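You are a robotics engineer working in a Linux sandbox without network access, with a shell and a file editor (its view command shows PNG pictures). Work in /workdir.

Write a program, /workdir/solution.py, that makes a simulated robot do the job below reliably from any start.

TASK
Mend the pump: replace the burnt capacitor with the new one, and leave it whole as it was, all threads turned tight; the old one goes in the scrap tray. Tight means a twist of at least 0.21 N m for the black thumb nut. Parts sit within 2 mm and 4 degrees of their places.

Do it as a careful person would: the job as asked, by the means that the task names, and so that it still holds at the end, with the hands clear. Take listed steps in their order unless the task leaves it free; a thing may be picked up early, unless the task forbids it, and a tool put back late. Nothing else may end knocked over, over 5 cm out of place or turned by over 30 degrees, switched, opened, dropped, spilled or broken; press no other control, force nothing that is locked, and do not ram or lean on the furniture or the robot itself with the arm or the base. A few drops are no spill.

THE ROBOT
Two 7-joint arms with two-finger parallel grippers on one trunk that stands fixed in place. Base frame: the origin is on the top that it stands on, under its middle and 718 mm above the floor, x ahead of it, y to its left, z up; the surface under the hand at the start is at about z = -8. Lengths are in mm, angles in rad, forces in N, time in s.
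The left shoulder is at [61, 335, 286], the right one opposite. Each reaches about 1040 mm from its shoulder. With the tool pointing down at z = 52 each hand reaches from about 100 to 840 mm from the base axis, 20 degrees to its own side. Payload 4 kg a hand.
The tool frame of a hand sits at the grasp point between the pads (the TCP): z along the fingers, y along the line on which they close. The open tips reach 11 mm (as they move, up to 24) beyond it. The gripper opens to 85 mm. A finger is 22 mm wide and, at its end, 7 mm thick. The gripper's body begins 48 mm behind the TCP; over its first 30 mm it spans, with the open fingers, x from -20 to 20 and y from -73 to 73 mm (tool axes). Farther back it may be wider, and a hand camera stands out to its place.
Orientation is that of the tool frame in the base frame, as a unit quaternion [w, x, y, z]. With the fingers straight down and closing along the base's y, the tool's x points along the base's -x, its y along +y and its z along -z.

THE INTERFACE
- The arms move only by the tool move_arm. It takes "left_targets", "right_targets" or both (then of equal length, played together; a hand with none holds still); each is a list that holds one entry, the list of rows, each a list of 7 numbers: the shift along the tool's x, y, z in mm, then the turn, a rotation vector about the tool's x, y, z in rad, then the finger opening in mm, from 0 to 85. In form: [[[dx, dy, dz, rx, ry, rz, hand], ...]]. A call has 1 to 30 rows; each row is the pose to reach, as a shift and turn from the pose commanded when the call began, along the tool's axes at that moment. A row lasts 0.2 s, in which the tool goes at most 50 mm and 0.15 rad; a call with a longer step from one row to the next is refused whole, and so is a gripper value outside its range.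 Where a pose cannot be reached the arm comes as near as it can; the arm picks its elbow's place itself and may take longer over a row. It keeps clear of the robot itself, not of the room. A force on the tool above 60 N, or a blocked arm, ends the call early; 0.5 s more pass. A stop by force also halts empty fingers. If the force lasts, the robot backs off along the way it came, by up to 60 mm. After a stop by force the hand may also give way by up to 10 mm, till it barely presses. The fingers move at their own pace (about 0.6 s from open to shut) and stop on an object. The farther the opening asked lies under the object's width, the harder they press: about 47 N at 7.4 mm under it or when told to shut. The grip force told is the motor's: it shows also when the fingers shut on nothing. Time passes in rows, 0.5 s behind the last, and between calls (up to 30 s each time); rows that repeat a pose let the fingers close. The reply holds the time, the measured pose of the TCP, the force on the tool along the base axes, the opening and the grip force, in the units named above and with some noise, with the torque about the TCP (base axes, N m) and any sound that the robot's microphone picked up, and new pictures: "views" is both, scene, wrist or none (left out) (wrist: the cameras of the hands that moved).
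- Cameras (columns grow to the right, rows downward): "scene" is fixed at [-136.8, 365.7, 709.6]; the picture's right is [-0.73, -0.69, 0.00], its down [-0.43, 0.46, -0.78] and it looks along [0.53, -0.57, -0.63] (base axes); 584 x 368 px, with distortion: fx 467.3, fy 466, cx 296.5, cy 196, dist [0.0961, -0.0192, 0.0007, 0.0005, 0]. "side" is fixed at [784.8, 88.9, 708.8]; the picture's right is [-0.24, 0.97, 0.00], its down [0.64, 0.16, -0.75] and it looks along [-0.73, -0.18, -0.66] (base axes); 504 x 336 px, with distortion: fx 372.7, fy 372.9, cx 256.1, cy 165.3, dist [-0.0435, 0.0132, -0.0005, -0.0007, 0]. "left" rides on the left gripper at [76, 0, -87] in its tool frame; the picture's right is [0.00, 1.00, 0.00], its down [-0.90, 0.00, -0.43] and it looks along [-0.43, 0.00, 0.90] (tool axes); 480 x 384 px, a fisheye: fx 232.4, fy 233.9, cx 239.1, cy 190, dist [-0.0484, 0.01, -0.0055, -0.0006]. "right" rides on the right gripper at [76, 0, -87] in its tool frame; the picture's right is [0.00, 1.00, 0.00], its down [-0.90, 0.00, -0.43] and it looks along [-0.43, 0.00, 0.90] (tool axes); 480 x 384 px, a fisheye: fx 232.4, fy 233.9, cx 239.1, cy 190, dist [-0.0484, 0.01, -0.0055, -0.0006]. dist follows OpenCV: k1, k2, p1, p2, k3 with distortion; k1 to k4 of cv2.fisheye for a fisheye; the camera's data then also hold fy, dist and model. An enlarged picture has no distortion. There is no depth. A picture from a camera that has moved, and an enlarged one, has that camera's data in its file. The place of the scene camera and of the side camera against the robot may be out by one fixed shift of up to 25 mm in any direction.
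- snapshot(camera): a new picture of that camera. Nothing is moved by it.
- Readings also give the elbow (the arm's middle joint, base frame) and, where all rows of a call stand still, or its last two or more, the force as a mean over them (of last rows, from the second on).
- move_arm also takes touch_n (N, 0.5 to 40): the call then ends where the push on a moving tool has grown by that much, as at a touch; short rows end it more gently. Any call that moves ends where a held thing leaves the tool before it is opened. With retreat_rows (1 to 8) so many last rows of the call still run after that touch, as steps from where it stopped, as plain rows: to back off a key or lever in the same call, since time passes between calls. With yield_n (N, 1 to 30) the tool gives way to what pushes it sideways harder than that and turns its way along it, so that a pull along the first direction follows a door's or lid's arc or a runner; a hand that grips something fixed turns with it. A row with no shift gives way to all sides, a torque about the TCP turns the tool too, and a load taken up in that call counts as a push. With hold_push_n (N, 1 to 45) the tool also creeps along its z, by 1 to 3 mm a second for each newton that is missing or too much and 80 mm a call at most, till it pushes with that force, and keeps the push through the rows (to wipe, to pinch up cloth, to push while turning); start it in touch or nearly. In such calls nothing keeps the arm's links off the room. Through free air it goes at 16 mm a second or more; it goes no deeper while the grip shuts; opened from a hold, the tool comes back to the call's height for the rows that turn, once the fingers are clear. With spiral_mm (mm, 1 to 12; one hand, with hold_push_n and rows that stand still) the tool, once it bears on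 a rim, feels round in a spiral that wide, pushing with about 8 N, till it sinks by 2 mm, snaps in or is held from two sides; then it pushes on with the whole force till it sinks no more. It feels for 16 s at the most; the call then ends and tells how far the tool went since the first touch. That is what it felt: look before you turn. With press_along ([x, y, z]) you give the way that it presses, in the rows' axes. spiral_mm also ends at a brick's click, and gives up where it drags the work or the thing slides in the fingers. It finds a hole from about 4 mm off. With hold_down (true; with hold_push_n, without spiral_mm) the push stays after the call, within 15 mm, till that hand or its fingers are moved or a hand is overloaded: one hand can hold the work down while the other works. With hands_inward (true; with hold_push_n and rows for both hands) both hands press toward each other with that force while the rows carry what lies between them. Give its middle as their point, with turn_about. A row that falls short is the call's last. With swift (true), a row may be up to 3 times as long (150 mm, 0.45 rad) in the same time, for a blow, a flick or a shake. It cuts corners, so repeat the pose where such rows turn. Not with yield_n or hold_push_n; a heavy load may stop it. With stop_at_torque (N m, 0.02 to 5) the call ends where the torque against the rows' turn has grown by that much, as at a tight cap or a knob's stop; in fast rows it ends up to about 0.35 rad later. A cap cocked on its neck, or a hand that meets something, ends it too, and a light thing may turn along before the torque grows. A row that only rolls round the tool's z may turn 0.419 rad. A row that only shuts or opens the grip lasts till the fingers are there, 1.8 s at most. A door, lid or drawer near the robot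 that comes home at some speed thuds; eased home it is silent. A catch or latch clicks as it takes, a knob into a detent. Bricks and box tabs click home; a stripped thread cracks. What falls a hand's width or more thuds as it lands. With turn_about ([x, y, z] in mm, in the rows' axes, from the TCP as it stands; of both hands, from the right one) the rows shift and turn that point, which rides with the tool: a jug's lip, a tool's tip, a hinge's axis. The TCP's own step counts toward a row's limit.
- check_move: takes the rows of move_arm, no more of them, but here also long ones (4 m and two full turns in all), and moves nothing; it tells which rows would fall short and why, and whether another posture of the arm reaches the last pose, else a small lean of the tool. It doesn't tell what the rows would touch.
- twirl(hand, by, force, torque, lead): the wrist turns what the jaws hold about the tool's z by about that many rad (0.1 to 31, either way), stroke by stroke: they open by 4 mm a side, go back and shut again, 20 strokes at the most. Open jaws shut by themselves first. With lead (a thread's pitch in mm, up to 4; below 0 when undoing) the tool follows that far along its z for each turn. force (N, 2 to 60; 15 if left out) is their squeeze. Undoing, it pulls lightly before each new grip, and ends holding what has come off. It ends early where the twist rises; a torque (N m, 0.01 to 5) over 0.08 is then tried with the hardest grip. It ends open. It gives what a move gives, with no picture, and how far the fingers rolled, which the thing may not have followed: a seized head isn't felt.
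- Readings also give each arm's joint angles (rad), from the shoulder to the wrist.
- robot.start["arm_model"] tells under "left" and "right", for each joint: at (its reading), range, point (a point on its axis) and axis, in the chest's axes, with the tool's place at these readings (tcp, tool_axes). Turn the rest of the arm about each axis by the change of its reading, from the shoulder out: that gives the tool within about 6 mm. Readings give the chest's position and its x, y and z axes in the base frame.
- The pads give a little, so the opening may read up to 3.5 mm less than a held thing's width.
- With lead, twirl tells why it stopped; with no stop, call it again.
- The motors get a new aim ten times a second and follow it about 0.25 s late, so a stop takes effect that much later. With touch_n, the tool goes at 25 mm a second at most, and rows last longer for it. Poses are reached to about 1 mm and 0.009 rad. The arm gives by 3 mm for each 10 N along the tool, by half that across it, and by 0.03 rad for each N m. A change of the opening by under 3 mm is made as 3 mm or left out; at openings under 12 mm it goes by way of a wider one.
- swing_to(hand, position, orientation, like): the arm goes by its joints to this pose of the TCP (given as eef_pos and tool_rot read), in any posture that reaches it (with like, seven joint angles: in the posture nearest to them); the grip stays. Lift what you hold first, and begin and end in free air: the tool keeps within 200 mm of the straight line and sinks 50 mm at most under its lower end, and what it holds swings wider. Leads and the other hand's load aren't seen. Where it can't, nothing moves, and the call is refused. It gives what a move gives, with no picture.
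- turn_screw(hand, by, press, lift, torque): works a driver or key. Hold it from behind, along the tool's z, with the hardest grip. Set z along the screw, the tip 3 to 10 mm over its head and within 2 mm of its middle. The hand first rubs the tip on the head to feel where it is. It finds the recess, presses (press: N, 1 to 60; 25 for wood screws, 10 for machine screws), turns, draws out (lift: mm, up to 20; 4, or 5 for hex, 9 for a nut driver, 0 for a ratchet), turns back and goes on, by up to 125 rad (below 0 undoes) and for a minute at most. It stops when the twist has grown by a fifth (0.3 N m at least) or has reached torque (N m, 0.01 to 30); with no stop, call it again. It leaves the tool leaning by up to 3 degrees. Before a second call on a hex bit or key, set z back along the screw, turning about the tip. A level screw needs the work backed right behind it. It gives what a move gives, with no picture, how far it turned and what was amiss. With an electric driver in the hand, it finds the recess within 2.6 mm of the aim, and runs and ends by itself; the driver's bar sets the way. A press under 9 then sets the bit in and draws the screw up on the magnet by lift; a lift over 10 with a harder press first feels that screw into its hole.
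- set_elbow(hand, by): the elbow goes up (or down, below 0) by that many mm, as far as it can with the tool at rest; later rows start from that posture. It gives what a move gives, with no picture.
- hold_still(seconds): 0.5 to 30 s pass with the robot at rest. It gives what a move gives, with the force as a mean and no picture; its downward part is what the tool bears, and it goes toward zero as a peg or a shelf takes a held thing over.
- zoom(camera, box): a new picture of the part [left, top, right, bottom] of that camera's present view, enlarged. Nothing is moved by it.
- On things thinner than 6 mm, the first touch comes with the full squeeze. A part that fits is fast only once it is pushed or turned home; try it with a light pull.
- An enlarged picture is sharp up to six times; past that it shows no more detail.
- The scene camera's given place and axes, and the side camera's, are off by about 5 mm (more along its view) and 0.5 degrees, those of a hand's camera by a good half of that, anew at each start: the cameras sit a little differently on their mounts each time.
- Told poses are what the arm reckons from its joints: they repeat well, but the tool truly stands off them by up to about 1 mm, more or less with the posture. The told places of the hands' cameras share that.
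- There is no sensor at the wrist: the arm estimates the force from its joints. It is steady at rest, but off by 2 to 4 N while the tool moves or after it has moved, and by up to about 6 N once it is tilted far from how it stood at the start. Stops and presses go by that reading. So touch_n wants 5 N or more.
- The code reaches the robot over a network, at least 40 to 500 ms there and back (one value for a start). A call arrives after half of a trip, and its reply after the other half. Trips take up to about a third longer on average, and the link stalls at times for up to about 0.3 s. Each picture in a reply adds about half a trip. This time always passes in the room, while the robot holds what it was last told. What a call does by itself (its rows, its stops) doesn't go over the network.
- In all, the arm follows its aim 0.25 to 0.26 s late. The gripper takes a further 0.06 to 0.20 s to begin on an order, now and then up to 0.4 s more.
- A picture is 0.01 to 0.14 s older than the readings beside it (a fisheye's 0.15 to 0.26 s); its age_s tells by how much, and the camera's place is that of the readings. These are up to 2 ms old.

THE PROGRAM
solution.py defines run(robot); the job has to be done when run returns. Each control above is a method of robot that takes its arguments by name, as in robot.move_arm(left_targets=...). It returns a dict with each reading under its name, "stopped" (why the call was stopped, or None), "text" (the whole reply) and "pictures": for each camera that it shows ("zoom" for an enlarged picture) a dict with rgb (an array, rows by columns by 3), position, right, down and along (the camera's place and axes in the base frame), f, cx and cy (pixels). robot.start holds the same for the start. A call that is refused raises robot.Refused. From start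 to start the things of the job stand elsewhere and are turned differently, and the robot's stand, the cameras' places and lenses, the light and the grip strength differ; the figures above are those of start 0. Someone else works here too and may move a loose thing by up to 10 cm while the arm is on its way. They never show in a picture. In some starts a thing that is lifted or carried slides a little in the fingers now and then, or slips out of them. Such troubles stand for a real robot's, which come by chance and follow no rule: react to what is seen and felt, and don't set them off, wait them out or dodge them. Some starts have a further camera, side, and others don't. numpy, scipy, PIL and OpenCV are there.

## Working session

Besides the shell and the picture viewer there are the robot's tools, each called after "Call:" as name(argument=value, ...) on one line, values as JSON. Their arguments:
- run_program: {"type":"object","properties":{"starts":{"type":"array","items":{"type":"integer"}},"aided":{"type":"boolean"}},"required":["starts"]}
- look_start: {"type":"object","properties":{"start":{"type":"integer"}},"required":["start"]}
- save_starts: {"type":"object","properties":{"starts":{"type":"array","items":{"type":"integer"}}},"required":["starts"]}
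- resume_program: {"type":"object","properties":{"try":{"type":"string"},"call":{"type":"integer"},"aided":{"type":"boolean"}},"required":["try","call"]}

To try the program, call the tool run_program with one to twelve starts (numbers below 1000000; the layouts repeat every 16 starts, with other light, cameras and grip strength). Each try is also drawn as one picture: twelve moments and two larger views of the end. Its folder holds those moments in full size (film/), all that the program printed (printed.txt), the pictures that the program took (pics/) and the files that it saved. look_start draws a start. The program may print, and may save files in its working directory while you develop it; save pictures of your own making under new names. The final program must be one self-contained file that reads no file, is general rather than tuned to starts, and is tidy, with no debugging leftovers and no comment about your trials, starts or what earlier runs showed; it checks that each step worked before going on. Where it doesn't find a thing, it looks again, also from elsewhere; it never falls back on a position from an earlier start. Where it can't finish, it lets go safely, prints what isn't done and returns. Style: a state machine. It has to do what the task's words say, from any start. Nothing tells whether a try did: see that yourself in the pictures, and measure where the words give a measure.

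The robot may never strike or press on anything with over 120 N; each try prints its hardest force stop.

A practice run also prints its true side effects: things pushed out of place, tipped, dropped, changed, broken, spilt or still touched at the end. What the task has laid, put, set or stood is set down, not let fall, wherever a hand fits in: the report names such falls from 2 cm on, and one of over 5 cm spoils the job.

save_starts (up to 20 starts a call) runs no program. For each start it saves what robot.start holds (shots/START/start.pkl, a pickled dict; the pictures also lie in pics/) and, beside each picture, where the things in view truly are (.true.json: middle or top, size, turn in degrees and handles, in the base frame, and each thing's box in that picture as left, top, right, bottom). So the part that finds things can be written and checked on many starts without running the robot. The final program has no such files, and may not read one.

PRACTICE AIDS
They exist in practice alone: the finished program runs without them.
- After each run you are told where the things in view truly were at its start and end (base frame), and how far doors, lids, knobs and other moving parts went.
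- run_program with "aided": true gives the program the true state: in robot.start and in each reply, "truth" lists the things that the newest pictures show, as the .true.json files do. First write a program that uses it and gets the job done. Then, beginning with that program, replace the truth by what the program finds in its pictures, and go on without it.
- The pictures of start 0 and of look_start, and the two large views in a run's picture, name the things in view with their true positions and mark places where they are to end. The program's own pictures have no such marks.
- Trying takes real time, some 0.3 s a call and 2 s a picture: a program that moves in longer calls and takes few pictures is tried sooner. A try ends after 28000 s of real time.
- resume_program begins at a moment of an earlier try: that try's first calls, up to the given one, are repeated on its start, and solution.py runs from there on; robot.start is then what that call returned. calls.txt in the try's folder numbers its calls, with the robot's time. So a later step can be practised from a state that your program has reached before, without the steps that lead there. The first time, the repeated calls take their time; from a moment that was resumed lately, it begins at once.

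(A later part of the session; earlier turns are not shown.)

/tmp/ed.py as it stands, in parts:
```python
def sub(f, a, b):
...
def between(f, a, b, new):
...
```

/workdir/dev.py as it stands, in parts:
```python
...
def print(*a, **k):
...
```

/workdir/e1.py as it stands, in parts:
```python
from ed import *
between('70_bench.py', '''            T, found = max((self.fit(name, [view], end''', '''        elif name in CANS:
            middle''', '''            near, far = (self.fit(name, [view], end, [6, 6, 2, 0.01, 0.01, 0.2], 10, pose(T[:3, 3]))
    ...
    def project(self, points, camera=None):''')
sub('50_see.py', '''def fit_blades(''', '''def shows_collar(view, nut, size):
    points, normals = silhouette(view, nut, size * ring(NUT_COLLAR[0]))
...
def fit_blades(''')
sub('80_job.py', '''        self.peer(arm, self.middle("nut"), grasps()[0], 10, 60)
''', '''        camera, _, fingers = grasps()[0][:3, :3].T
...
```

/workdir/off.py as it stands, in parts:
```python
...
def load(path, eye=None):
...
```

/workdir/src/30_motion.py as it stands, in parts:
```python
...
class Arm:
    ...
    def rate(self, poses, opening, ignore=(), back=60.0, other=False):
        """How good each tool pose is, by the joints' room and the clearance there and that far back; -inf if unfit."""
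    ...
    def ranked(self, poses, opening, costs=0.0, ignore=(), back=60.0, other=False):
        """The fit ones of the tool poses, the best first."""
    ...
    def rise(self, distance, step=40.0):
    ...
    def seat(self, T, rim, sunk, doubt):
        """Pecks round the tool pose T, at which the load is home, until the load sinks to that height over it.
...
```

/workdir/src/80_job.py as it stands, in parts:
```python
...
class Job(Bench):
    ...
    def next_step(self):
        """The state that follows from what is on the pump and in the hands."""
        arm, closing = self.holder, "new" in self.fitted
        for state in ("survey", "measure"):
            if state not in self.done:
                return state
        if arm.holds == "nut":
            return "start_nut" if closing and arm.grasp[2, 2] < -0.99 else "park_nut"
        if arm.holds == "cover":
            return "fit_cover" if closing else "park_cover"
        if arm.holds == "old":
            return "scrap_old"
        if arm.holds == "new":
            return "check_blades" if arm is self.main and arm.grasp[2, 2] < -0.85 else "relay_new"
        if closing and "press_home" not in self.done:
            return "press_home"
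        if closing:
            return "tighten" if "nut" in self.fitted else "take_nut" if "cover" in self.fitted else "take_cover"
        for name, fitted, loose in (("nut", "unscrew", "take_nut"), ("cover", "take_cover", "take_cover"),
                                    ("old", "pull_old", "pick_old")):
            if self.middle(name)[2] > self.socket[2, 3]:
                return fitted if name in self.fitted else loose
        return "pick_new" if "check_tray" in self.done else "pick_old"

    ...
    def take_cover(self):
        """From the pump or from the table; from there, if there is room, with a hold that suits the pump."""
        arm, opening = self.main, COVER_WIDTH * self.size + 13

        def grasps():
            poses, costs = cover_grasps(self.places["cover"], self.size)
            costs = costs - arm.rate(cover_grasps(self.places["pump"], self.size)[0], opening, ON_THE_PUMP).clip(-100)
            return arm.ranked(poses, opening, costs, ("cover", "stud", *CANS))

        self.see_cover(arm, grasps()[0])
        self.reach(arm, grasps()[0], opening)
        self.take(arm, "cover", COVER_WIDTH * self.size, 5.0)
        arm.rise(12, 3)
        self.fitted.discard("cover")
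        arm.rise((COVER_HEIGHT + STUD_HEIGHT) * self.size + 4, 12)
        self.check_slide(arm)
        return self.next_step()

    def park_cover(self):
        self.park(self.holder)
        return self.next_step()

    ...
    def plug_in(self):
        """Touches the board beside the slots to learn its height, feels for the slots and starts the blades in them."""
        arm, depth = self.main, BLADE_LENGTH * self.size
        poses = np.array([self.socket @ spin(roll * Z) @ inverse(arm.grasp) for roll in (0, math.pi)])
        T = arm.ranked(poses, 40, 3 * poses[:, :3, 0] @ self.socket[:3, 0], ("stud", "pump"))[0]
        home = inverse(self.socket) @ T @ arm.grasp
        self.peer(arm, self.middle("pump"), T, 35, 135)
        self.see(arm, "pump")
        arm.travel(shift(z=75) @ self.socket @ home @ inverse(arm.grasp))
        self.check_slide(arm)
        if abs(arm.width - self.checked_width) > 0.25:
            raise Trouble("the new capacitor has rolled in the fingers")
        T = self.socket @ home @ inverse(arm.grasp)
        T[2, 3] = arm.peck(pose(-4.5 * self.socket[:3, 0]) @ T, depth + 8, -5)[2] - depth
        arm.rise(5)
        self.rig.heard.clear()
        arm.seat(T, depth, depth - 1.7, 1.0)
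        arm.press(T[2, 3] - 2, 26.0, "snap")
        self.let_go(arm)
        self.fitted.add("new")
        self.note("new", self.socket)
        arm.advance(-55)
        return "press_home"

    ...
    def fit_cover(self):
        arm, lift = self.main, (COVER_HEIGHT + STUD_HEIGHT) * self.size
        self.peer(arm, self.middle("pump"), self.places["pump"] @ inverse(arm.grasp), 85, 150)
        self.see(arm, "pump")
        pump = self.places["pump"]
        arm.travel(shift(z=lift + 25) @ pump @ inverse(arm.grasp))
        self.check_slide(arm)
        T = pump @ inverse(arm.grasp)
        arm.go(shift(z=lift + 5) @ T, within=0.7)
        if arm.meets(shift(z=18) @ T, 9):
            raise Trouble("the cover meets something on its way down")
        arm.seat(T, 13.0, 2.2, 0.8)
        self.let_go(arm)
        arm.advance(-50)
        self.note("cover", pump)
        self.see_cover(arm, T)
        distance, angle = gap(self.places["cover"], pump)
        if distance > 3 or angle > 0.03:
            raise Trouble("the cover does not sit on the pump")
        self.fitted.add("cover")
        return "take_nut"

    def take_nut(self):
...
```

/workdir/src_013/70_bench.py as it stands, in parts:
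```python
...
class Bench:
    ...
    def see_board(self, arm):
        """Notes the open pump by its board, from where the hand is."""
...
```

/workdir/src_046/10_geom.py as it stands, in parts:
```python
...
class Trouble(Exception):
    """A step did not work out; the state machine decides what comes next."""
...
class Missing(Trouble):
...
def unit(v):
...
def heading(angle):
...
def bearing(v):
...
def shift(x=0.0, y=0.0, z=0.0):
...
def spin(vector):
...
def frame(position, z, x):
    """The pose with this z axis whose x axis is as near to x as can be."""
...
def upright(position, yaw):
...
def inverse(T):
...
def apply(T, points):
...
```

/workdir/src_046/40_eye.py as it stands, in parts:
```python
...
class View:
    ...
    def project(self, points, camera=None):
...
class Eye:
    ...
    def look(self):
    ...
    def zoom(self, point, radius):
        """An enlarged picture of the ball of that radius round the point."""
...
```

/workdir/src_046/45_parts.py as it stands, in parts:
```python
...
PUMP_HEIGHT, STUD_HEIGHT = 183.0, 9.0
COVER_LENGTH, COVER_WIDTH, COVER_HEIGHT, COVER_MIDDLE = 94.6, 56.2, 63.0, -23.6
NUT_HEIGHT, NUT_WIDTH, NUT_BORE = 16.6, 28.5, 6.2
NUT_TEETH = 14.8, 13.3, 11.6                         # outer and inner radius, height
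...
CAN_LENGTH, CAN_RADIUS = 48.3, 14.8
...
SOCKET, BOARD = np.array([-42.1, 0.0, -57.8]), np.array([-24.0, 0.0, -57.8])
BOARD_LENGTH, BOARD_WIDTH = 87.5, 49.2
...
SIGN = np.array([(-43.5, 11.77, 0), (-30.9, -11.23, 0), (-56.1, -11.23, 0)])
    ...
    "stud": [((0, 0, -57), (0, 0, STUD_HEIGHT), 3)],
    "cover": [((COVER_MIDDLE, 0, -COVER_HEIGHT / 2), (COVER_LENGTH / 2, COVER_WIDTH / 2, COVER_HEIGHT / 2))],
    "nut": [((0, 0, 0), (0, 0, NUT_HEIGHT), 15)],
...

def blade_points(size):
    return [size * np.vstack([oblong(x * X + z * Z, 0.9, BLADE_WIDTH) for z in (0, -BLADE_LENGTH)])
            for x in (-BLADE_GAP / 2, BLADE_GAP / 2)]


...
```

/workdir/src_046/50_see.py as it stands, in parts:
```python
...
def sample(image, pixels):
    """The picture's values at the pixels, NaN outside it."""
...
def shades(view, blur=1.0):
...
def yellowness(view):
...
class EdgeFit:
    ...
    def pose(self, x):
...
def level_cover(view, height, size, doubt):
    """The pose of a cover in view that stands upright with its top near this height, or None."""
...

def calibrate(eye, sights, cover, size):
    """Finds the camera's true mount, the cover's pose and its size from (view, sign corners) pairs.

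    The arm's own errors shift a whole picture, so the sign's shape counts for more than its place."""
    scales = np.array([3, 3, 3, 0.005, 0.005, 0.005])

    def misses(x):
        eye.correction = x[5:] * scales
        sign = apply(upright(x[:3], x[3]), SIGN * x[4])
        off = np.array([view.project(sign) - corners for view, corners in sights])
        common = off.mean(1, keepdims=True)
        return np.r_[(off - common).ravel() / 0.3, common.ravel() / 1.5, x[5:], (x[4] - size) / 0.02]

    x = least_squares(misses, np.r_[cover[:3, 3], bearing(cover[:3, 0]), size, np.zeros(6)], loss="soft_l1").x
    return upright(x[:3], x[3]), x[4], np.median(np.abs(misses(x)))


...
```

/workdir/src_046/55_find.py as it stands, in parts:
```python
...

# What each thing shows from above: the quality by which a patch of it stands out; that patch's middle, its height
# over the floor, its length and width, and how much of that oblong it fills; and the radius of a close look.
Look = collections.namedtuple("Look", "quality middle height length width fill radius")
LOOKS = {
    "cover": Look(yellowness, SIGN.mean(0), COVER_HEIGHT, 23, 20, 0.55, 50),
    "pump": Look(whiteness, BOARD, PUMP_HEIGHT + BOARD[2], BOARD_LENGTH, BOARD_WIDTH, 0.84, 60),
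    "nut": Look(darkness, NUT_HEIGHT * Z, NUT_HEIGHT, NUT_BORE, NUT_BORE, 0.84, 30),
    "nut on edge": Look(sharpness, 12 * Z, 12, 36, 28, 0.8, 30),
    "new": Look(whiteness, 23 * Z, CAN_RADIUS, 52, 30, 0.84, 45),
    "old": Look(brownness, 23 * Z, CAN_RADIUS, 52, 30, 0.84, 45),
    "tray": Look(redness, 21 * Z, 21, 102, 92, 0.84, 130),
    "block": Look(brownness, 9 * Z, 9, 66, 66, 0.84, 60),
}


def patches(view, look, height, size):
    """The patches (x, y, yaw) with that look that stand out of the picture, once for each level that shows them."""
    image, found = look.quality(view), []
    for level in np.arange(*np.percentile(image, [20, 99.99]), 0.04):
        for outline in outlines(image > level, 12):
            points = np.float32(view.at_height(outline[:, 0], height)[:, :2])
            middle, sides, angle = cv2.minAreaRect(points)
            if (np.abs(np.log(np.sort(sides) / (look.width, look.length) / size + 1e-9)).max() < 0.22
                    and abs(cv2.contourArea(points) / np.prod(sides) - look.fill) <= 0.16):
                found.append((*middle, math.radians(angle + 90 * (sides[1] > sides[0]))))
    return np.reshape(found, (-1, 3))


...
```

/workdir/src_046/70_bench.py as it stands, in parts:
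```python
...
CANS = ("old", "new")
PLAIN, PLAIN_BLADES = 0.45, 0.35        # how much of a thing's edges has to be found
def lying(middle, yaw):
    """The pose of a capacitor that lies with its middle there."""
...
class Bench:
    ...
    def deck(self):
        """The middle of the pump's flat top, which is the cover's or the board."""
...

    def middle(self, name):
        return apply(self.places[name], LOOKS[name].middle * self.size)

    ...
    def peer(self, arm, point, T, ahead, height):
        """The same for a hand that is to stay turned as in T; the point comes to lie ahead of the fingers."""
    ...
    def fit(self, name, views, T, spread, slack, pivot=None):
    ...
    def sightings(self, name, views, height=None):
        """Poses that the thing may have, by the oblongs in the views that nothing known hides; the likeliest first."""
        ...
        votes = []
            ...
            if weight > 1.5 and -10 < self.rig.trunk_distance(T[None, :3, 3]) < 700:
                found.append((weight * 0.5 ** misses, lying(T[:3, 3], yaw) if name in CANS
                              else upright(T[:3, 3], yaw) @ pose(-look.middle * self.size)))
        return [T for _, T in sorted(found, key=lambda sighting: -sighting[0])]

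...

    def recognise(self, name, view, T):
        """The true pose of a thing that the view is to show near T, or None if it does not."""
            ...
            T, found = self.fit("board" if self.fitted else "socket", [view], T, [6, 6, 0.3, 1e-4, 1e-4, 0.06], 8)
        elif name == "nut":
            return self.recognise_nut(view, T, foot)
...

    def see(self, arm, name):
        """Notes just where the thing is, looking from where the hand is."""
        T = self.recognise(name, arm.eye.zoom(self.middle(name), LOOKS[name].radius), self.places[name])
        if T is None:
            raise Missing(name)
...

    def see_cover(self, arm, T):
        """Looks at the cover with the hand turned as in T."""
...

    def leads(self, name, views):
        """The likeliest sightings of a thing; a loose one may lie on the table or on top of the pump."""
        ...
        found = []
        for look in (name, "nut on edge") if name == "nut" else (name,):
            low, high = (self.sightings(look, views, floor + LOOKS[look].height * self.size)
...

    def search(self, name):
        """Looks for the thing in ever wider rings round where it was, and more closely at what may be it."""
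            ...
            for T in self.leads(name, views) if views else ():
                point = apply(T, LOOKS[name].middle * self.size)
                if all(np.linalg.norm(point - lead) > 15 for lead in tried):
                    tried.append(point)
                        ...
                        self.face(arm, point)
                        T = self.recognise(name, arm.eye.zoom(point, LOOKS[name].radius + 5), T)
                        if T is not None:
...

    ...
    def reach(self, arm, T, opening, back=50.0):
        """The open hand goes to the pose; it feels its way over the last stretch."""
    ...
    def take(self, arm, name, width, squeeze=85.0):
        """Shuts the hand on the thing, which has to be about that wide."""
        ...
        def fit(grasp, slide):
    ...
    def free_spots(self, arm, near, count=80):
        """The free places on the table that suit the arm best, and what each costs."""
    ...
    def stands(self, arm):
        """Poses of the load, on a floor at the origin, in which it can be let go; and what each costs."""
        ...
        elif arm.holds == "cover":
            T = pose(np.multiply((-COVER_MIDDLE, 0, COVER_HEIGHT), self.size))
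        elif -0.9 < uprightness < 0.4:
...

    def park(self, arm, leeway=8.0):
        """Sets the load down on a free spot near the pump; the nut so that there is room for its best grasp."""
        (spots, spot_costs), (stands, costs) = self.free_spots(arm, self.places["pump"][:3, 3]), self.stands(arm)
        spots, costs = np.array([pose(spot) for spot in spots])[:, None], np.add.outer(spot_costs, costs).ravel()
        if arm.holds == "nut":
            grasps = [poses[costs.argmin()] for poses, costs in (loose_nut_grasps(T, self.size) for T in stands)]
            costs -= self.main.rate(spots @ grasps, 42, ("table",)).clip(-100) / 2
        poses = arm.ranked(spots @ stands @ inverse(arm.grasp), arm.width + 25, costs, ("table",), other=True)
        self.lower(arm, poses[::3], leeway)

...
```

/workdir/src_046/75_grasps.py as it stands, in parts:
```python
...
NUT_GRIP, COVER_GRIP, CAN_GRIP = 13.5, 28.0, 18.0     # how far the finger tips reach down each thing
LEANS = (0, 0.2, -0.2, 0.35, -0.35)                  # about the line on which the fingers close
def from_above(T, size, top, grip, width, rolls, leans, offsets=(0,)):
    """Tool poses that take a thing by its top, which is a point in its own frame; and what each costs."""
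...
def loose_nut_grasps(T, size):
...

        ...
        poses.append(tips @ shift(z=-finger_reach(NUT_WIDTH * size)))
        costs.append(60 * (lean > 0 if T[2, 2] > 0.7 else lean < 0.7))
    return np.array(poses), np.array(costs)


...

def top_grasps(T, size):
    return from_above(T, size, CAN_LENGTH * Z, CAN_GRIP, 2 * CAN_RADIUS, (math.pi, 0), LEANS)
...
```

```bash
cd /workdir; awk '/== take_cover #308/{f=1} f{print} /== take_nut/{if(f) exit}' runs/047_start180/log.txt | grep -v "move_arm\|place \(stud\|new\|nut\)" | awk '/fit cover/{c++; if(c>1 && c<7) next} !/fit cover/{c=0} {print}' | cut -c1-130; grep "place pump" runs/047_start180/log.txt | cut -c1-80; S=320 python3 mont.py a 4 $(ls runs/047_start180/v319*.png runs/047_start180/v32[0-5]*.png runs/047_start180/v38[0-9]*.png runs/047_start180/v458*.png runs/047_start180/v469*.png| head -8)
```

```text
== take_cover #308 t=830.8 main=left size=1.076 table=-7.3 cpu=93
  picture v310_take_cover_zl
  picture v319_take_cover_zl
    fit cover 1 found 0.76 moved [ 1.76 -0.34 -0.99] turned [-0.04  0.15 -0.18]
    fit cover 1 found 0.76 moved [-0.11 -0.02 -0.16] turned [ 0.07 -0.13 -0.21]
   place cover [103.04 486.12  57.94] x [-0.03  1.    0.  ] z [-0. -0.  1.]
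== fit_cover #319 t=845.3 main=left size=1.076 table=-7.3 cpu=96
  picture v321_fit_cover_zl
    fit board 1 found 0.53 moved [1.04 2.88 0.02] turned [ 0.   -0.    0.04]
  picture v323_fit_cover_zl
    fit cover 1 found 0.76 moved [-0.37  0.03 -0.32] turned [ 0.01  0.   -0.22]
    fit cover 1 found 0.75 moved [ 0.02 -0.01  0.02] turned [-0.    0.03 -0.02]
!! TROUBLE fit_cover the cover does not go in ['fit_cover', 'seat']
   place pump [208.88 387.27 191.26] x [0.3  0.95 0.  ] z [-0. -0.  1.]
fit_cover: the cover does not go in
== recover #376 t=928.8 main=left size=1.076 table=-7.3 cpu=100
  picture v381_recover_zl
    fit cover 1 found 0.61 moved [3.7  0.03 4.94] turned [ 0.08  1.49 -0.21]
    fit cover 1 found 0.61 moved [-0.01 -0.   -0.01] turned [ 0.   -0.01 -0.04]
== fit_cover #381 t=936.6 main=left size=1.076 table=-7.3 cpu=104
  picture v383_fit_cover_zl
    fit board 1 found 0.46 moved [1.49 4.7  0.03] turned [-0.    0.   -0.07]
  picture v385_fit_cover_zl
    fit cover 1 found 0.71 moved [ 0.09 -0.36  0.06] turned [ 0.03 -0.08 -0.01]
    fit cover 1 found 0.72 moved [ 0.02 -0.01 -0.1 ] turned [ 0.    0.05 -0.07]
!! TROUBLE fit_cover the cover does not go in ['fit_cover', 'seat']
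   place pump [210.37 391.96 191.29] x [0.31 0.95 0.  ] z [-0. -0.  1.]
fit_cover: the cover does not go in
== recover #437 t=1016.3 main=left size=1.076 table=-7.3 cpu=108
  picture v442_recover_zl
    fit cover 1 found 0.73 moved [ 0.08 -0.32 -0.48] turned [ 0.01 -0.18 -0.03]
    fit cover 1 found 0.73 moved [ 0.01 -0.01 -0.  ] turned [-0.01  0.01 -0.03]
== fit_cover #442 t=1023.7 main=left size=1.076 table=-7.3 cpu=111
  picture v444_fit_cover_zl
    fit board 1 found 0.45 moved [-2.17 -5.7   0.03] turned [0.   0.   0.15]
  picture v446_fit_cover_zl
    fit cover 1 found 0.74 moved [-0.15  0.03 -0.09] turned [-0.16  0.13  0.09]
    fit cover 1 found 0.74 moved [-0.01 -0.   -0.  ] turned [-0.01 -0.01  0.01]
  picture v458_fit_cover_zl
!! TROUBLE fit_cover the cover does not sit on the pump ['fit_cover']
   place pump [208.2  386.26 191.32] x [0.3  0.95 0.  ] z [-0. -0.  1.]
   place cover [207.48 383.14 189.19] x [ 0.31  0.95 -0.  ] z [ 0. -0.  1.]
fit_cover: the cover does not sit on the pump
== recover #458 t=1051.9 main=left size=1.076 table=-7.3 cpu=115
== take_cover #458 t=1051.9 main=left size=1.076 table=-7.3 cpu=115
  picture v460_take_cover_zl
  picture v469_take_cover_zl
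    fit cover 1 found 0.69 moved [ 1.23 -0.09  0.7 ] turned [-0.06  0.07  0.03]
    fit cover 1 found 0.68 moved [ 0.    0.01 -0.03] turned [0.02 0.   0.02]
   place cover [208.21 384.34 190.79] x [ 0.31  0.95 -0.  ] z [0. 0. 1.]
== fit_cover #469 t=1066.8 main=left size=1.076 table=-7.3 cpu=119
  picture v471_fit_cover_zl
    fit board 1 found 0.49 moved [-0.03 -1.22  0.03] turned [-0.    0.   -0.05]
  picture v473_fit_cover_zl
    fit cover 1 found 0.71 moved [1.25 0.04 0.26] turned [-0.09 -0.36 -0.18]
    fit cover 1 found 0.68 moved [ 0.21 -0.01  0.23] turned [0.07 0.29 0.07]
  picture v484_fit_cover_zl
   place pump [208.17 385.04 191.35] x [0.3  0.95 0.  ] z [-0. -0.  1.]
   place cover [208.19 384.28 190.43] x [0.3  0.95 0.  ] z [ 0. -0.  1.]
== take_nut #484 t=1095.0 main=left size=1.076 table=-7.3 cpu=123
   place pump [212.36 379.2  210.73] x [ 0.3   0.95 -0.  ] z [-0.  0.  1.]
   place pump [207.73 383.11 189.56] x [ 0.31  0.95 -0.  ] z [0. 0. 1.]
   place pump [207.72 383.02 189.89] x [ 0.3   0.95 -0.  ] z [0. 0. 1.]
   place pump [207.55 384.17 191.11] x [0.31 0.95 0.  ] z [-0. -0.  1.]
   place pump [207.03 382.72 191.16] x [0.3  0.95 0.  ] z [-0. -0.  1.]
   place pump [207.84 384.38 191.23] x [0.3  0.95 0.  ] z [-0. -0.  1.]
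   place pump [208.88 387.27 191.26] x [0.3  0.95 0.  ] z [-0. -0.  1.]
   place pump [210.37 391.96 191.29] x [0.31 0.95 0.  ] z [-0. -0.  1.]
   place pump [208.2  386.26 191.32] x [0.3  0.95 0.  ] z [-0. -0.  1.]
   place pump [208.17 385.04 191.35] x [0.3  0.95 0.  ] z [-0. -0.  1.]
   place pump [207.75 383.57 191.45] x [ 0.31  0.95 -0.  ] z [-0.  0.  1.]
   place pump [208.04 383.52 189.94] x [0.31 0.95 0.  ] z [-0. -0.  1.]
```

View /workdir/view/a.png

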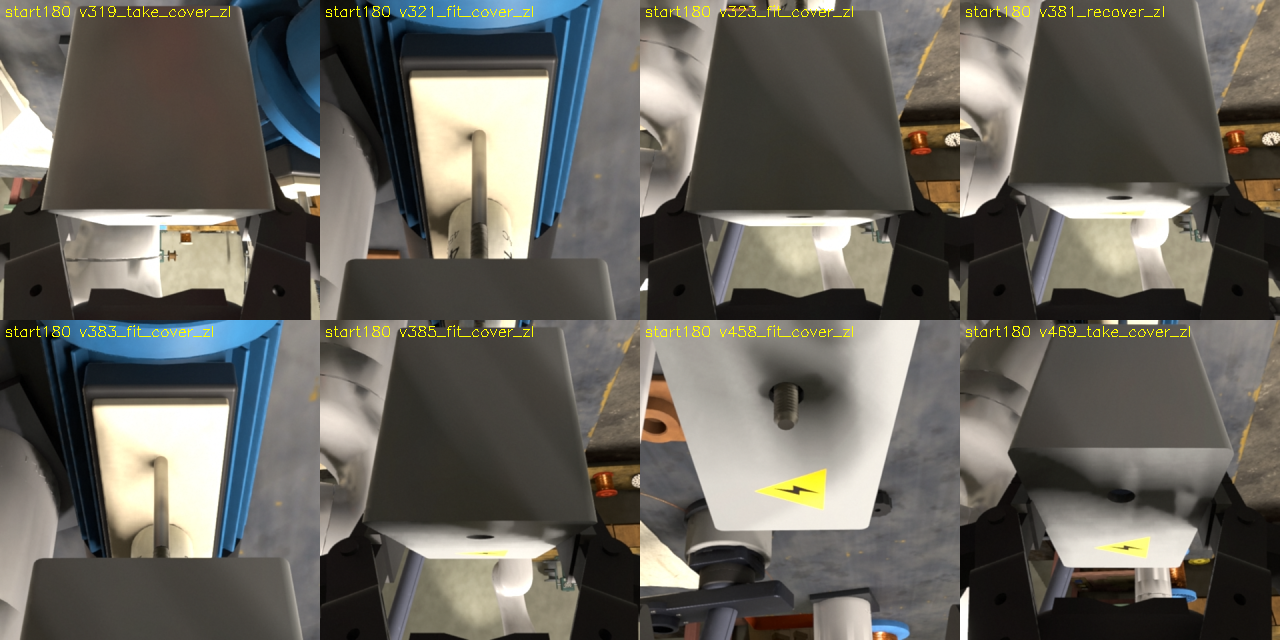

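```bash
cd /workdir; cat > t/bf.py <<'E'
import re,glob,numpy as np,pickle
np.set_printoptions(precision=1,suppress=True)
rows=[]
for f in sorted(glob.glob('runs/03[1-9]*/log.txt')+glob.glob('runs/04*/log.txt')):
    L=open(f).read()
    fin=sorted(glob.glob(f[:-7]+'job*take_nut.pk'))
    if not fin: continue
    P=pickle.load(open(fin[-1],'rb'))['places']
    for s in [s.split('\n== ')[0] for s in L.split('== fit_cover')[1:2]]:
        m=re.search(r'fit board 1 found ([\d.]+) moved \[(.*?)\]',s)
        pp=re.search(r'place pump \[(.*?)\]',s)
        if not m or not pp: continue
        mv=np.array(m[2].split(),float); p=np.array(pp[1].split(),float); R=P['pump'][:3,:3]
        rows.append((float(m[1]),f[5:17],int(f.split('start')[1].split('/')[0])%16,(mv@R)[:2],((p-P['cover'][:3,3])@R)[:2],((p-mv-P['cover'][:3,3])@R)[:2],s.count("'touch_n': 12}"),'TROUBLE' in s))
rows.sort(key=lambda r:r[0])
for r in rows:
    if r[0]<0.62 or r[6]>2 or np.abs(r[3]).max()>1.5: print(*r)
print(len(rows),'with look',np.mean([r[4] for r in rows],0),np.std([r[4] for r in rows],0).round(2)*10,'without',np.mean([r[5] for r in rows],0),np.std([r[5] for r in rows],0).round(2)*10)
print(np.bincount([r[6] for r in rows]))
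E
python3 t/bf.py
```

```text
0.51 047_start166 6 [-0.6  1.3] [-0.3  0.4] [ 0.3 -0.9] 10 True
0.53 042_start138 10 [-0.8 -0. ] [ 0.3 -0.3] [ 1.1 -0.3] 1 False
0.53 046_start140 12 [-0.5  0.3] [-0.1 -0.1] [ 0.4 -0.3] 1 False
0.53 047_start180 4 [ 3.1 -0.1] [3.1 0.2] [-0.   0.4] 10 True
0.54 031_start82/ 2 [-2.1  1. ] [-0.8  0.3] [ 1.2 -0.6] 1 False
0.55 042_start133 5 [-0.7  0.4] [-0.   0.6] [0.7 0.2] 1 False
0.56 037_start116 4 [ 0.5 -1. ] [ 0.7 -0.2] [0.1 0.8] 1 False
0.57 038_start109 13 [-0.6 -0.1] [ 0.1 -0. ] [0.7 0.1] 1 False
0.59 042_start128 0 [0.1 0. ] [ 0.9 -0.4] [ 0.8 -0.4] 1 False
0.6 047_start184 8 [0.5 0.3] [0.7 0.1] [ 0.1 -0.2] 1 False
0.62 042_start148 4 [ 4.5 -0.1] [ 5.3 -0.1] [ 0.8 -0. ] 10 True
0.67 031_start91/ 11 [-0.4 -0.7] [0.  0.1] [0.5 0.8] 10 True
0.72 038_start113 1 [-0.3  0.5] [0.5 0.4] [ 0.8 -0.1] 6 False
0.73 039_start132 4 [ 0.7 -0.3] [-0.4  0.1] [-1.   0.3] 10 True
0.82 040_start132 4 [ 0.9 -0.4] [ 1.7 -0.3] [0.8 0.2] 12 True
0.83 039_start125 13 [1.6 0. ] [1.3 0.3] [-0.4  0.3] 10 True
0.85 038_start114 2 [0.1 0. ] [ 0.3 -0.2] [ 0.2 -0.3] 7 False
0.91 041_start125 13 [1.4 0.2] [ 1.3 -0.2] [-0.2 -0.4] 12 True
0.95 046_start144 0 [-0.3  1.5] [-0.1  0.6] [ 0.2 -0.9] 1 False
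83 with look [0.1 0.1] [8.4 4.1] without [ 0.3 -0.1] [4.6 4.6]
[ 0 72  1  0  0  0  1  1  0  0  6  0  2]
```

```bash
cd /workdir; python3 t/cp.py 047_start166 031_start91 038_start113 039_start132 039_start125 038_start114 041_start125; for r in 047_start166 038_start114 038_start113; do echo $r; awk '/== press_home/{f=1} f{print} /== take_nut/{if(f) exit}' runs/$r/log.txt | grep -v "move_arm\|swing\|place \(stud\|new\|nut\)" | awk '/fit cover/{c++; if(c>1 && c<7) next} !/fit cover/{c=0} {print}' | cut -c1-110; done; grep -h "not where" runs/0[2-4]*/printed.txt | grep -v "^recover" | sed 's/#[0-9]*//' | sort | uniq -c
```

```text
047_start166 (0.0,0.0|0.0|F2,-1) (0.3,-0.4|-0.2|F-1,-1) (0.2,0.1|-0.2|F0,-4) (-0.7,-0.2|-0.4|F2,-2) (-0.2,0.4|0.1|F-0,-1) (0.2,0.1|-0.3|F-1,-1) (0.1,0.0|0.2|F-4,-4) (0.3,0.6|-0.2|F-0,-1) (-0.6,-0.8|-0.2|F0,4) (0.4,-1.0|-0.4|F2,-1)
047_start166 (-0.2,-0.1|-0.5|F-1,-0)
031_start91 (0.0,0.0|0.0|F0,-1) (-0.0,-0.3|-0.2|F-0,3) (0.0,-0.6|0.1|F-0,1) (-0.3,-0.7|0.3|F-0,4) (-0.2,-1.2|0.2|F1,1) (0.1,-0.8|0.3|F-3,3) (0.8,-0.9|0.8|F-1,1) (-0.6,-0.3|0.0|F3,0) (-0.8,-0.6|-0.3|F2,3) (-0.9,-1.1|0.0|F1,1)
031_start91 (-0.1,-0.5|-0.3|F-1,-0)
038_start113 (0.0,0.0|0.0|F1,-0) (-0.6,0.3|-0.1|F2,-4) (0.0,0.0|0.0|F-0,-1) (-0.1,-0.2|-0.3|F-2,-5) (-0.2,0.4|-0.0|F-1,-1) (-0.7,-1.6|-5.6|F1,-1)
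039_start132 (0.0,0.0|0.0|F-1,4) (-0.3,-0.3|0.3|F-1,3) (-0.8,-0.1|0.9|F-1,6) (-0.1,-0.1|-0.0|F-2,3) (-0.3,-0.8|-0.0|F-1,2) (-0.8,-0.5|0.1|F-0,6) (-0.7,-0.4|-0.0|F-1,2) (-0.2,-0.5|-0.1|F-0,2) (-0.8,-0.5|0.3|F-0,5) (-0.5,-1.1|-0.1|F-0,1)
039_start132 (0.2,-0.4|-0.4|F-3,2)
039_start125 (0.0,0.0|0.0|F-0,1) (0.8,0.4|-0.2|F1,1) (0.6,-1.2|-0.1|F1,1) (-1.5,-0.1|-5.9|F0,1) (2.4,1.4|-3.2|F1,1) (0.7,0.5|-4.0|F0,-0) (-0.1,-0.3|-4.6|F0,-0) (-0.0,0.6|-4.4|F-1,0) (1.3,0.0|-3.5|F1,1) (-0.5,-0.5|-5.0|F1,0)
039_start125 (0.5,-0.2|-1.9|F-1,0) (-1.9,-0.4|-13.4|F-2,1)
038_start114 (0.0,0.0|0.0|F-1,1) (0.3,0.9|0.6|F-1,-0) (-0.9,1.4|0.3|F-1,-2) (0.1,1.0|0.5|F-4,-1) (0.7,0.6|1.4|F-2,1) (0.8,1.1|0.7|F-4,-2) (-0.5,0.2|-4.1|F-1,1)
041_start125 (0.0,0.0|0.0|F0,0) (-1.9,-0.8|-1.8|F0,1) (-0.3,-0.9|-0.4|F1,0) (-1.9,0.6|-5.9|F1,1) (-2.5,0.8|-6.8|F-2,-1) (-1.9,0.3|-5.8|F0,1) (-2.7,0.5|-7.6|F1,-0) (-1.8,0.8|-6.0|F1,-0) (-1.0,0.4|-5.2|F-2,-0) (-1.5,1.0|-5.7|F0,1) (-1.1,-1.7|-5.9|F-0,0) (-1.8,-0.1|-5.6|F0,0)
041_start125 (0.5,-1.1|-0.8|F-0,-0) (1.1,-1.4|-0.9|F1,2) (0.2,-2.3|-1.2|F0,1) (-1.2,-0.8|-7.4|F0,0) (-2.1,-0.7|-12.7|F-3,2)
047_start166
== press_home #236 t=660.5 main=right size=1.027 table=-7.6 cpu=71
== take_cover #247 t=677.9 main=right size=1.027 table=-7.6 cpu=71
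  picture v249_take_cover_zr
  picture v257_take_cover_zr
    fit cover 1 found 0.67 moved [ 0.57 -0.8   9.17] turned [ 0.06  0.03 -0.37]
    fit cover 1 found 0.69 moved [-0.01 -0.    0.03] turned [-0.01 -0.01 -0.01]
   place cover [253.85 -90.73  57.6 ] x [-0.5  -0.87 -0.  ] z [-0. -0.  1.]
== fit_cover #257 t=691.5 main=right size=1.027 table=-7.6 cpu=75
  picture v259_fit_cover_zr
    fit board 1 found 0.51 moved [1.4  0.22 0.06] turned [0.   0.   0.09]
  picture v261_fit_cover_zr
    fit cover 1 found 0.67 moved [-0.35 -0.23  0.57] turned [ 0.06 -0.06 -0.16]
    fit cover 1 found 0.67 moved [-0.02 -0.01  0.02] turned [ 0.    0.02 -0.01]
!! TROUBLE fit_cover the cover does not go in ['fit_cover', 'seat']
   place pump [146.44  20.08 180.54] x [-0.26 -0.97 -0.  ] z [-0. -0.  1.]
fit_cover: the cover does not go in
== recover #312 t=772.6 main=right size=1.027 table=-7.6 cpu=80
  picture v317_recover_zr
    fit cover 1 found 0.67 moved [-0.31  0.41  6.81] turned [-0.09  0.06  0.05]
    fit cover 1 found 0.68 moved [-0.05 -0.    0.06] turned [0.04 0.03 0.01]
== fit_cover #317 t=779.6 main=right size=1.027 table=-7.6 cpu=83
  picture v319_fit_cover_zr
    fit board 1 found 0.57 moved [-0.08  0.08  0.07] turned [-0.    0.    0.02]
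  picture v321_fit_cover_zr
    fit cover 1 found 0.74 moved [-0.4  -0.38 -0.27] turned [-0.04  0.12  0.02]
    fit cover 1 found 0.69 moved [ 0.01 -0.01 -0.02] turned [-0.01  0.01 -0.  ]
  picture v331_fit_cover_zr
   place pump [146.36  20.17 180.61] x [-0.26 -0.97 -0.  ] z [-0. -0.  1.]
   place cover [146.04  19.93 180.83] x [-0.26 -0.96 -0.  ] z [-0. -0.  1.]
== take_nut #331 t=806.4 main=right size=1.027 table=-7.6 cpu=88
038_start114
== press_home #230 t=621.0 main=left size=0.960 table=-0.3 cpu=76
== take_cover #230 t=621.0 main=left size=0.960 table=-0.3 cpu=76
  picture v233_take_cover_zl
  picture v240_take_cover_zl
    fit cover 1 found 0.72 moved [-0.06  0.78  0.79] turned [-0.08  0.25  0.19]
    fit cover 1 found 0.71 moved [-0.08  0.01  0.03] turned [-0.05  0.09 -0.01]
   place cover [192.08 -14.95  59.76] x [ 0.87  0.5  -0.  ] z [ 0. -0.  1.]
== fit_cover #240 t=637.0 main=left size=0.960 table=-0.3 cpu=81
  picture v244_fit_cover_zl
    fit board 1 found 0.85 moved [ 0.05 -0.11  0.08] turned [ 0.    0.   -0.09]
  picture v246_fit_cover_zl
    fit cover 1 found 0.70 moved [0.43 1.23 0.42] turned [ 0.04 -0.05  0.06]
    fit cover 1 found 0.70 moved [ 0.03  0.01 -0.02] turned [-0.01 -0.03  0.01]
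  picture v285_fit_cover_zl
   place pump [292.42 -25.43 176.02] x [ 0.07 -1.    0.  ] z [-0.  0.  1.]
   place cover [292.64 -25.07 175.91] x [ 0.07 -1.   -0.  ] z [-0. -0.  1.]
== take_nut #285 t=716.7 main=left size=0.960 table=-0.3 cpu=87
038_start113
== press_home #250 t=703.0 main=right size=0.944 table=-4.8 cpu=82
== take_cover #260 t=719.9 main=right size=0.944 table=-4.8 cpu=82
  picture v262_take_cover_zr
  picture v270_take_cover_zr
    fit cover 1 found 0.67 moved [0.05 1.24 0.17] turned [-0.03  0.   -0.2 ]
    fit cover 1 found 0.68 moved [-0.    0.01  0.  ] turned [-0.02 -0.   -0.01]
   place cover [ 355.06 -108.78   55.26] x [ 0.49 -0.87 -0.  ] z [-0. -0.  1.]
== fit_cover #270 t=734.2 main=right size=0.944 table=-4.8 cpu=86
  picture v272_fit_cover_zr
    fit board 1 found 0.72 moved [0.43 0.33 0.07] turned [ 0.    0.   -0.14]
  picture v274_fit_cover_zr
    fit cover 1 found 0.68 moved [-0.09  0.97  0.17] turned [ 0.39 -0.07 -0.22]
    fit cover 1 found 0.65 moved [ 0.01  0.   -0.01] turned [-0.01 -0.01 -0.01]
  picture v311_fit_cover_zr
   place pump [224.93  30.2  168.52] x [ 0.09 -1.   -0.  ] z [-0. -0.  1.]
   place cover [224.51  30.7  168.07] x [ 0.08 -1.   -0.  ] z [-0. -0.  1.]
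== take_nut #311 t=801.8 main=right size=0.944 table=-4.8 cpu=91
      3 fit_cover: the pump is not where it was
      8 pick_new: the new is not where it was
      3 scrap_old: the tray is not where it was
      8 take_cover: the cover is not where it was
     11 take_nut: the nut is not where it was
      3 tighten: the nut is not where it was
```

```bash
cd /workdir; grep -H "the pump is not where\|tray is not where\|tighten.*nut is not where" runs/0[2-4]*/printed.txt | grep -v ":recover"; for f in $(grep -l "^fit_cover.*the pump is not where" runs/0[2-4]*/printed.txt); do grep -B2 "TROUBLE fit_cover the pump" ${f%printed.txt}log.txt | cut -c1-140; done; python3 - <<'E'
import pickle,glob,numpy as np
for r in sorted(glob.glob('/workdir/runs/0[2-4]*')):
    v=sorted(glob.glob(r+'/v*.pkl'))
    if len(v)<12: continue
    try:
        a,b=(pickle.load(open(f,'rb'))['truth'] for f in (v[8],v[-1]))
        for n in ('blue water pump','scrap tray'):
            d=np.linalg.norm(np.subtract(a[n]['centre'],b[n]['centre']))
            if d>4: print(r,n,d.round())
    except Exception as e: pass
E
```

```text
runs/023_start72/printed.txt:scrap_old#122: the tray is not where it was
runs/023_start72/printed.txt:scrap_old#261: the tray is not where it was
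runs/023_start72/printed.txt:scrap_old#357: the tray is not where it was
runs/025_start76/printed.txt:fit_cover#247: the pump is not where it was
runs/025_start76/printed.txt:fit_cover#265: the pump is not where it was
runs/025_start76/printed.txt:fit_cover#285: the pump is not where it was
runs/032_start90/printed.txt:tighten#2: the nut is not where it was
runs/033_start90/printed.txt:tighten#8: the nut is not where it was
runs/035_start90/printed.txt:tighten#10: the nut is not where it was
  picture v247_fit_cover_zl
    fit board 1 found 0.19 moved [  2.98 -12.55   0.01] turned [-0.   -0.    3.84]
!! TROUBLE fit_cover the pump is not where it was ['fit_cover', 'see']
--
  picture v265_fit_cover_zl
    fit board 1 found 0.05 moved [-10.21  10.08   0.  ] turned [-0.    0.    1.56]
!! TROUBLE fit_cover the pump is not where it was ['fit_cover', 'see']
--
  picture v285_fit_cover_zl
    fit board 1 found 0.07 moved [ 15.54 -11.45   0.01] turned [ 0.   -0.   -0.79]
!! TROUBLE fit_cover the pump is not where it was ['fit_cover', 'see']
/workdir/runs/020_start36 blue water pump 9.0
/workdir/runs/023_start68 blue water pump 16.0
```

```bash
cd /workdir; cat > /tmp/e.py <<'E'
from ed import *
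# parts
sub('45_parts.py','''NUT_HEIGHT, NUT_WIDTH, NUT_BORE =''','''COVER_SIDES = np.array([COVER_LENGTH, COVER_WIDTH, COVER_HEIGHT])
COVER_CENTRE = np.array([COVER_MIDDLE, 0, -COVER_HEIGHT / 2])
NUT_HEIGHT, NUT_WIDTH, NUT_BORE =''')
sub('45_parts.py','''[((COVER_MIDDLE, 0, -COVER_HEIGHT / 2), (COVER_LENGTH / 2, COVER_WIDTH / 2, COVER_HEIGHT / 2))]''','''[(COVER_CENTRE, COVER_SIDES / 2)]''')
sub('45_parts.py','''def blade_points(size):''','''def tipped(T):
    return T[2, 2] < 0.7


def cover_with(face, size):
    """The pose of a cover that stands on a floor at the origin with that face up."""
    return shift(z=np.abs(face) @ COVER_SIDES / 2 * size) @ inverse(frame(COVER_CENTRE * size, face, np.roll(face, 1)))


def blade_points(size):''')
# see
sub('50_see.py','''def calibrate(eye''','''def right_way_up(view, T, size):
    """Of the cover's four poses that fill the same box as T, the first that has its sign where the view allows."""
    def agreement(cover):
        spots = apply(cover, (0.6 * SIGN + 0.4 * SIGN.mean(0)) * size)
        in_view = unit(view.pose[:3, 3] - spots[0]) @ cover[:3, 2] > 0.2
        return in_view * (1 if np.any(sample(yellowness(view), view.project(spots)) > 0.44) else -1)

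    centre = pose(COVER_CENTRE * size)
    return max((T @ centre @ spin(math.pi * axis) @ inverse(centre) for axis in (0 * X, Z, X, Y)), key=agreement)


def is_grey(view, T, size):
    """Whether the view has little colour where a cover at T would be."""
    inside = COVER_CENTRE + np.mgrid[-2:3, -2:3, -2:3].reshape(3, -1).T * COVER_SIDES / 5
    colours = shades(view)
    return np.nanmedian(sample(np.ptp(colours, axis=0) / (colours.max(0) + 20), view.project(apply(T, inside * size)))) < 0.25


def calibrate(eye''')
# find
between('55_find.py','# What each thing shows','def patches','''# What each thing shows from above: the quality by which a patch of it stands out; that patch's middle, its height
# over the floor, its length and width, and how much of that oblong it fills; the radius of a close look; and
# whether the thing's z axis then lies level.
Look = collections.namedtuple("Look", "quality middle height length width fill radius lies", defaults=[False])
LOOKS = {
    "cover": Look(yellowness, SIGN.mean(0), COVER_HEIGHT, 23, 20, 0.55, 50),
    "cover on its side": Look(whiteness, COVER_CENTRE, COVER_WIDTH, COVER_LENGTH, COVER_HEIGHT, 0.84, 75, True),
    "cover on its end": Look(whiteness, COVER_CENTRE, COVER_LENGTH, COVER_HEIGHT, COVER_WIDTH, 0.84, 75, True),
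    "pump": Look(whiteness, BOARD, PUMP_HEIGHT + BOARD[2], BOARD_LENGTH, BOARD_WIDTH, 0.84, 60),
    "nut": Look(darkness, NUT_HEIGHT * Z, NUT_HEIGHT, NUT_BORE, NUT_BORE, 0.84, 30),
    "nut on edge": Look(sharpness, 12 * Z, 12, 36, 28, 0.8, 30),
    "new": Look(whiteness, 23 * Z, CAN_RADIUS, 52, 30, 0.84, 45, True),
    "old": Look(brownness, 23 * Z, CAN_RADIUS, 52, 30, 0.84, 45, True),
    "tray": Look(redness, 21 * Z, 21, 102, 92, 0.84, 130),
    "block": Look(brownness, 9 * Z, 9, 66, 66, 0.84, 60),
}


def look_of(name, T):
    return LOOKS["cover on its side" if name == "cover" and tipped(T) else name]


''')
# bench
sub('70_bench.py','''        return apply(self.places[name], LOOKS[name].middle * self.size)''','''        T = self.places[name] if T is None else T
        return apply(T, look_of(name, T).middle * self.size)''')
sub('70_bench.py','    def middle(self, name):','    def middle(self, name, T=None):')
sub('70_bench.py','''                found.append((weight * 0.5 ** misses, lying(T[:3, 3], yaw) if name in CANS
                              else upright(T[:3, 3], yaw) @ pose(-look.middle * self.size)))''','''                T = frame(T[:3, 3], heading(yaw), Z) if look.lies else upright(T[:3, 3], yaw)
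                found.append((weight * 0.5 ** misses, T @ pose(-look.middle * self.size)))''')
between('70_bench.py','    def recognise(self, name','        elif name == "nut":','''    def recognise_cover(self, view, T, foot):
        """If it has fallen, it may lean on something or lie on any of its faces."""
        if tipped(T):
            yaw = bearing(T[:3, np.abs(T[2, :3]).argmin()])
            poses = [upright(foot, yaw + more) @ cover_with(face, self.size) for more in (0, math.pi / 2) for face in (X, Y, Z)]
            spread, centre = [6, 6, 1, 0.01, 0.01, 0.1], pose(self.middle("cover", T))
            cover, found = max((self.fit("cover", [view], each, spread, 10, centre) for each in poses), key=lambda fit: fit[1])
        else:
            cover = level_cover(view, T[2, 3], self.size, 1.5)
            if cover is not None or "cover" in self.fitted:
                return cover
            cover, found = T, 0
        if found < PLAIN + 0.1:
            cover, found = self.fit("cover", [view], cover, [6, 6, 6, 0.1, 0.1, 0.1], 10)
        return right_way_up(view, cover, self.size) if found > PLAIN and is_grey(view, cover, self.size) else None

    def recognise(self, name, view, T):
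        """The true pose of a thing that the view is to show near T, or None if it does not."""
        middle = self.middle(name, T)
        foot = np.r_[middle[:2], self.deck[2] if middle[2] > self.deck[2] - 10 else self.rig.table]
        if name == "cover":
            return self.recognise_cover(view, T, foot)
        if name == "pump":
            T, found = self.fit("board" if self.fitted else "socket", [view], T, [6, 6, 0.3, 1e-4, 1e-4, 0.06], 8)
''')
sub('70_bench.py','''        T = self.recognise(name, arm.eye.zoom(self.middle(name), LOOKS[name].radius), self.places[name])
''','''        T = self.places[name]
        T = self.recognise(name, arm.eye.zoom(self.middle(name), look_of(name, T).radius), T)
''')
sub('70_bench.py','''(name, "nut on edge") if name == "nut" else (name,):''','''(look for look in LOOKS if look.startswith(name)):''')
sub('70_bench.py','''                point = apply(T, LOOKS[name].middle * self.size)
''','''                point = self.middle(name, T)
''')
sub('70_bench.py','LOOKS[name].radius + 5','look_of(name, T).radius + 5')
sub('70_bench.py','''            T = pose(np.multiply((-COVER_MIDDLE, 0, COVER_HEIGHT), self.size))''','''            T = cover_with(next(face for face in (Z, X, -X, Y, -Y, -Z) if face @ arm.grasp[2, :3] < -0.55), self.size)''')
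between('70_bench.py','    def park(self','        poses = arm.ranked(spots @ stands','''    def park(self, arm, leeway=8.0):
        """Sets the load down on a free spot near the pump; the nut or a tipped cover with room for its best grasp."""
        (spots, spot_costs), (stands, costs) = self.free_spots(arm, self.places["pump"][:3, 3]), self.stands(arm)
        spots, costs = np.array([pose(spot) for spot in spots])[:, None], np.add.outer(spot_costs, costs).ravel()
        if arm.holds == "nut" or (arm.holds == "cover" and tipped(stands[0])):
            choice, opening = (loose_nut_grasps, 42) if arm.holds == "nut" else (tipped_cover_grasps, 80)
            grasps = [poses[costs.argmin()] for poses, costs in (choice(T, self.size) for T in stands)]
            costs -= self.main.rate(spots @ grasps, opening, ("table",)).clip(-100) / 2
''')
# grasps
sub('75_grasps.py','''def top_grasps(T''','''def cover_span(T):
    """How wide the cover at T is between fingers that come from above."""
    return COVER_HEIGHT if abs(T[2, 1]) > 0.7 else COVER_WIDTH


def tipped_cover_grasps(T, size):
    """Tool poses that pick up a cover that has fallen over, and what each costs.

    The hand is to lean so far that it can set the cover on an end, or from there upright."""
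    up = np.abs(T[2, :3]).argmax()
    ahead = T[:3, 0 if up else 2]
    box, top = frame(apply(T, COVER_CENTRE * size), T[:3, up] * T[2, up], ahead), COVER_SIDES[up] / 2 * Z
    poses, costs = from_above(box, size, top, COVER_GRIP, cover_span(T), (math.pi, 0), (*LEANS, 0.78, -0.78), (0, 12, -12))
    leans = -poses[:, :3, 2] @ ahead
    return poses, costs + 100 * ((np.abs(leans) if up else leans) < 0.6)


def top_grasps(T''')
sub('75_grasps.py','(lean > 0 if T[2, 2] > 0.7 else lean < 0.7)','(lean < 0.7 if tipped(T) else lean > 0)')
# job
sub('80_job.py','''"fit_cover" if closing else "park_cover"''','''"fit_cover" if closing and arm.grasp[2, 2] < -0.6 else "park_cover"''')
sub('80_job.py','''        self.see_cover(arm, grasps()[0])
        self.reach(arm, grasps()[0], opening)
''','''        if not tipped(self.places["cover"]):
            if "new" in self.fitted and self.middle("cover")[2] < self.deck[2]:
                self.see_board(arm, self.places["pump"] @ inverse(self.places["cover"]) @ grasps()[0])
            self.see_cover(arm, grasps()[0])
        if tipped(self.places["cover"]):
            return "turn_cover"
        self.reach(arm, grasps()[0], opening)
''')
sub('80_job.py','''    def park_cover(self):''','''    def turn_cover(self):
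        """Takes a cover that has fallen over, so as to set it down a quarter turn nearer to upright."""
        arm = self.main

        def grasps():
            poses, costs = tipped_cover_grasps(self.places["cover"], self.size)
            return arm.ranked(poses, 80, costs, ("cover",))

        self.peer(arm, self.middle("cover"), grasps()[0], 0, 110)
        self.see(arm, "cover")
        if tipped(self.places["cover"]):
            span = cover_span(self.places["cover"]) * self.size
            self.reach(arm, grasps()[0], span + 15)
            self.take(arm, "cover", span, 5.0)
            arm.rise(50, 12)
            return "park_cover"
        return "take_cover"

    def park_cover(self):''')
sub('80_job.py','''        self.peer(arm, self.middle("pump"), T, 35, 135)
        self.see(arm, "pump")
''','''        self.see_board(arm, T)
''')
sub('70_bench.py','''    def leads(self''','''    def see_board(self, arm, T):
        """The same for the open pump."""
        self.peer(arm, self.middle("pump"), T, 35, 135)
        self.see(arm, "pump")

    def leads(self''')
sub('80_job.py','''        arm, lift = self.main, (COVER_HEIGHT + STUD_HEIGHT) * self.size
        self.peer(arm, self.middle("pump"), self.places["pump"] @ inverse(arm.grasp), 85, 150)
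        self.see(arm, "pump")
        pump = self.places["pump"]
''','''        arm, pump, lift = self.main, self.places["pump"], (COVER_HEIGHT + STUD_HEIGHT) * self.size
''')
sub('80_job.py','''            raise Trouble("the cover meets something on its way down")
        arm.seat(T, 13.0, 2.2, 0.8)
''','''            raise Trouble("the cover meets something on its way down")
        arm.seat(T, 13.0, 2.2, 0.8)
        if arm.pose[2, 3] < T[2, 3] - 6:
            raise Missing("pump")
''')
E
PYTHONPATH=. python3 /tmp/e.py; cat off.py
```

```text
# offline helpers: load the sources and saved views
import glob, pickle, types, sys, os
def load_src():
    g = {}
    for f in sorted(glob.glob('/workdir/src/*.py')):
        exec(compile(open(f).read(), f, 'exec'), g)
    return g
globals().update({k: v for k, v in load_src().items() if not k.startswith('__')})
np.set_printoptions(precision=2, suppress=True, linewidth=220)
class FakeEye:
    def __init__(self): self.correction = np.zeros(6)
def load(path, eye=None):
    path = path.rsplit('.', 1)[0] if path.endswith(('.png', '.pkl')) else path
    d = pickle.load(open(path + '.pkl', 'rb'))
    v = View.__new__(View); v.__dict__.update(d)
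    v.rgb = cv2.imread(path + '.png')[:, :, ::-1].copy()
    if eye is None:
        eye = FakeEye(); eye.correction = d.get('correction', np.zeros(6)).copy()
    v.eye = eye; v.path = path
    return v
def draw(v, pts, colour=(0, 255, 0), im=None, r=1):
    if im is None: im = v.rgb[:, :, ::-1].copy()
    for p in np.reshape(v.project(pts), (-1, 2)):
        if np.abs(p).max() < 5000: cv2.circle(im, (int(round(p[0] * 16)), int(round(p[1] * 16))), r * 16, colour, -1, cv2.LINE_AA, 4)
    return im
def sheet(name, ims, cols=4, size=360, labels=None):
    out = []
    for i, im in enumerate(ims):
        k = size / max(im.shape[:2]); im = cv2.resize(im, None, fx=k, fy=k, interpolation=cv2.INTER_AREA if k < 1 else cv2.INTER_CUBIC)
        if im.ndim == 2: im = cv2.cvtColor(im, cv2.COLOR_GRAY2BGR)
        if labels: cv2.putText(im, str(labels[i]), (4, 14), 0, 0.45, (0, 255, 255), 1)
        out.append(im)
    H = max(i.shape[0] for i in out); W = max(i.shape[1] for i in out)
    out = [cv2.copyMakeBorder(i, 0, H - i.shape[0], 0, W - i.shape[1], 0) for i in out]
    while len(out) % cols: out.append(np.zeros_like(out[0]))
    cv2.imwrite(f'/workdir/view/{name}.png', np.vstack([np.hstack(out[i:i + cols]) for i in range(0, len(out), cols)]))
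def bench(v):
    b = Job.__new__(Job); b.size = v.size; b.places = dict(v.places); b.misses = []; b.fitted = set(); b.views = []
    b.rig = Rig.__new__(Rig); b.rig.table = v.table; b.rig.solids = {}
    for k, T in v.places.items():
        if k not in (v.holds, v.other_holds): b.note(k, T)
    return b
```

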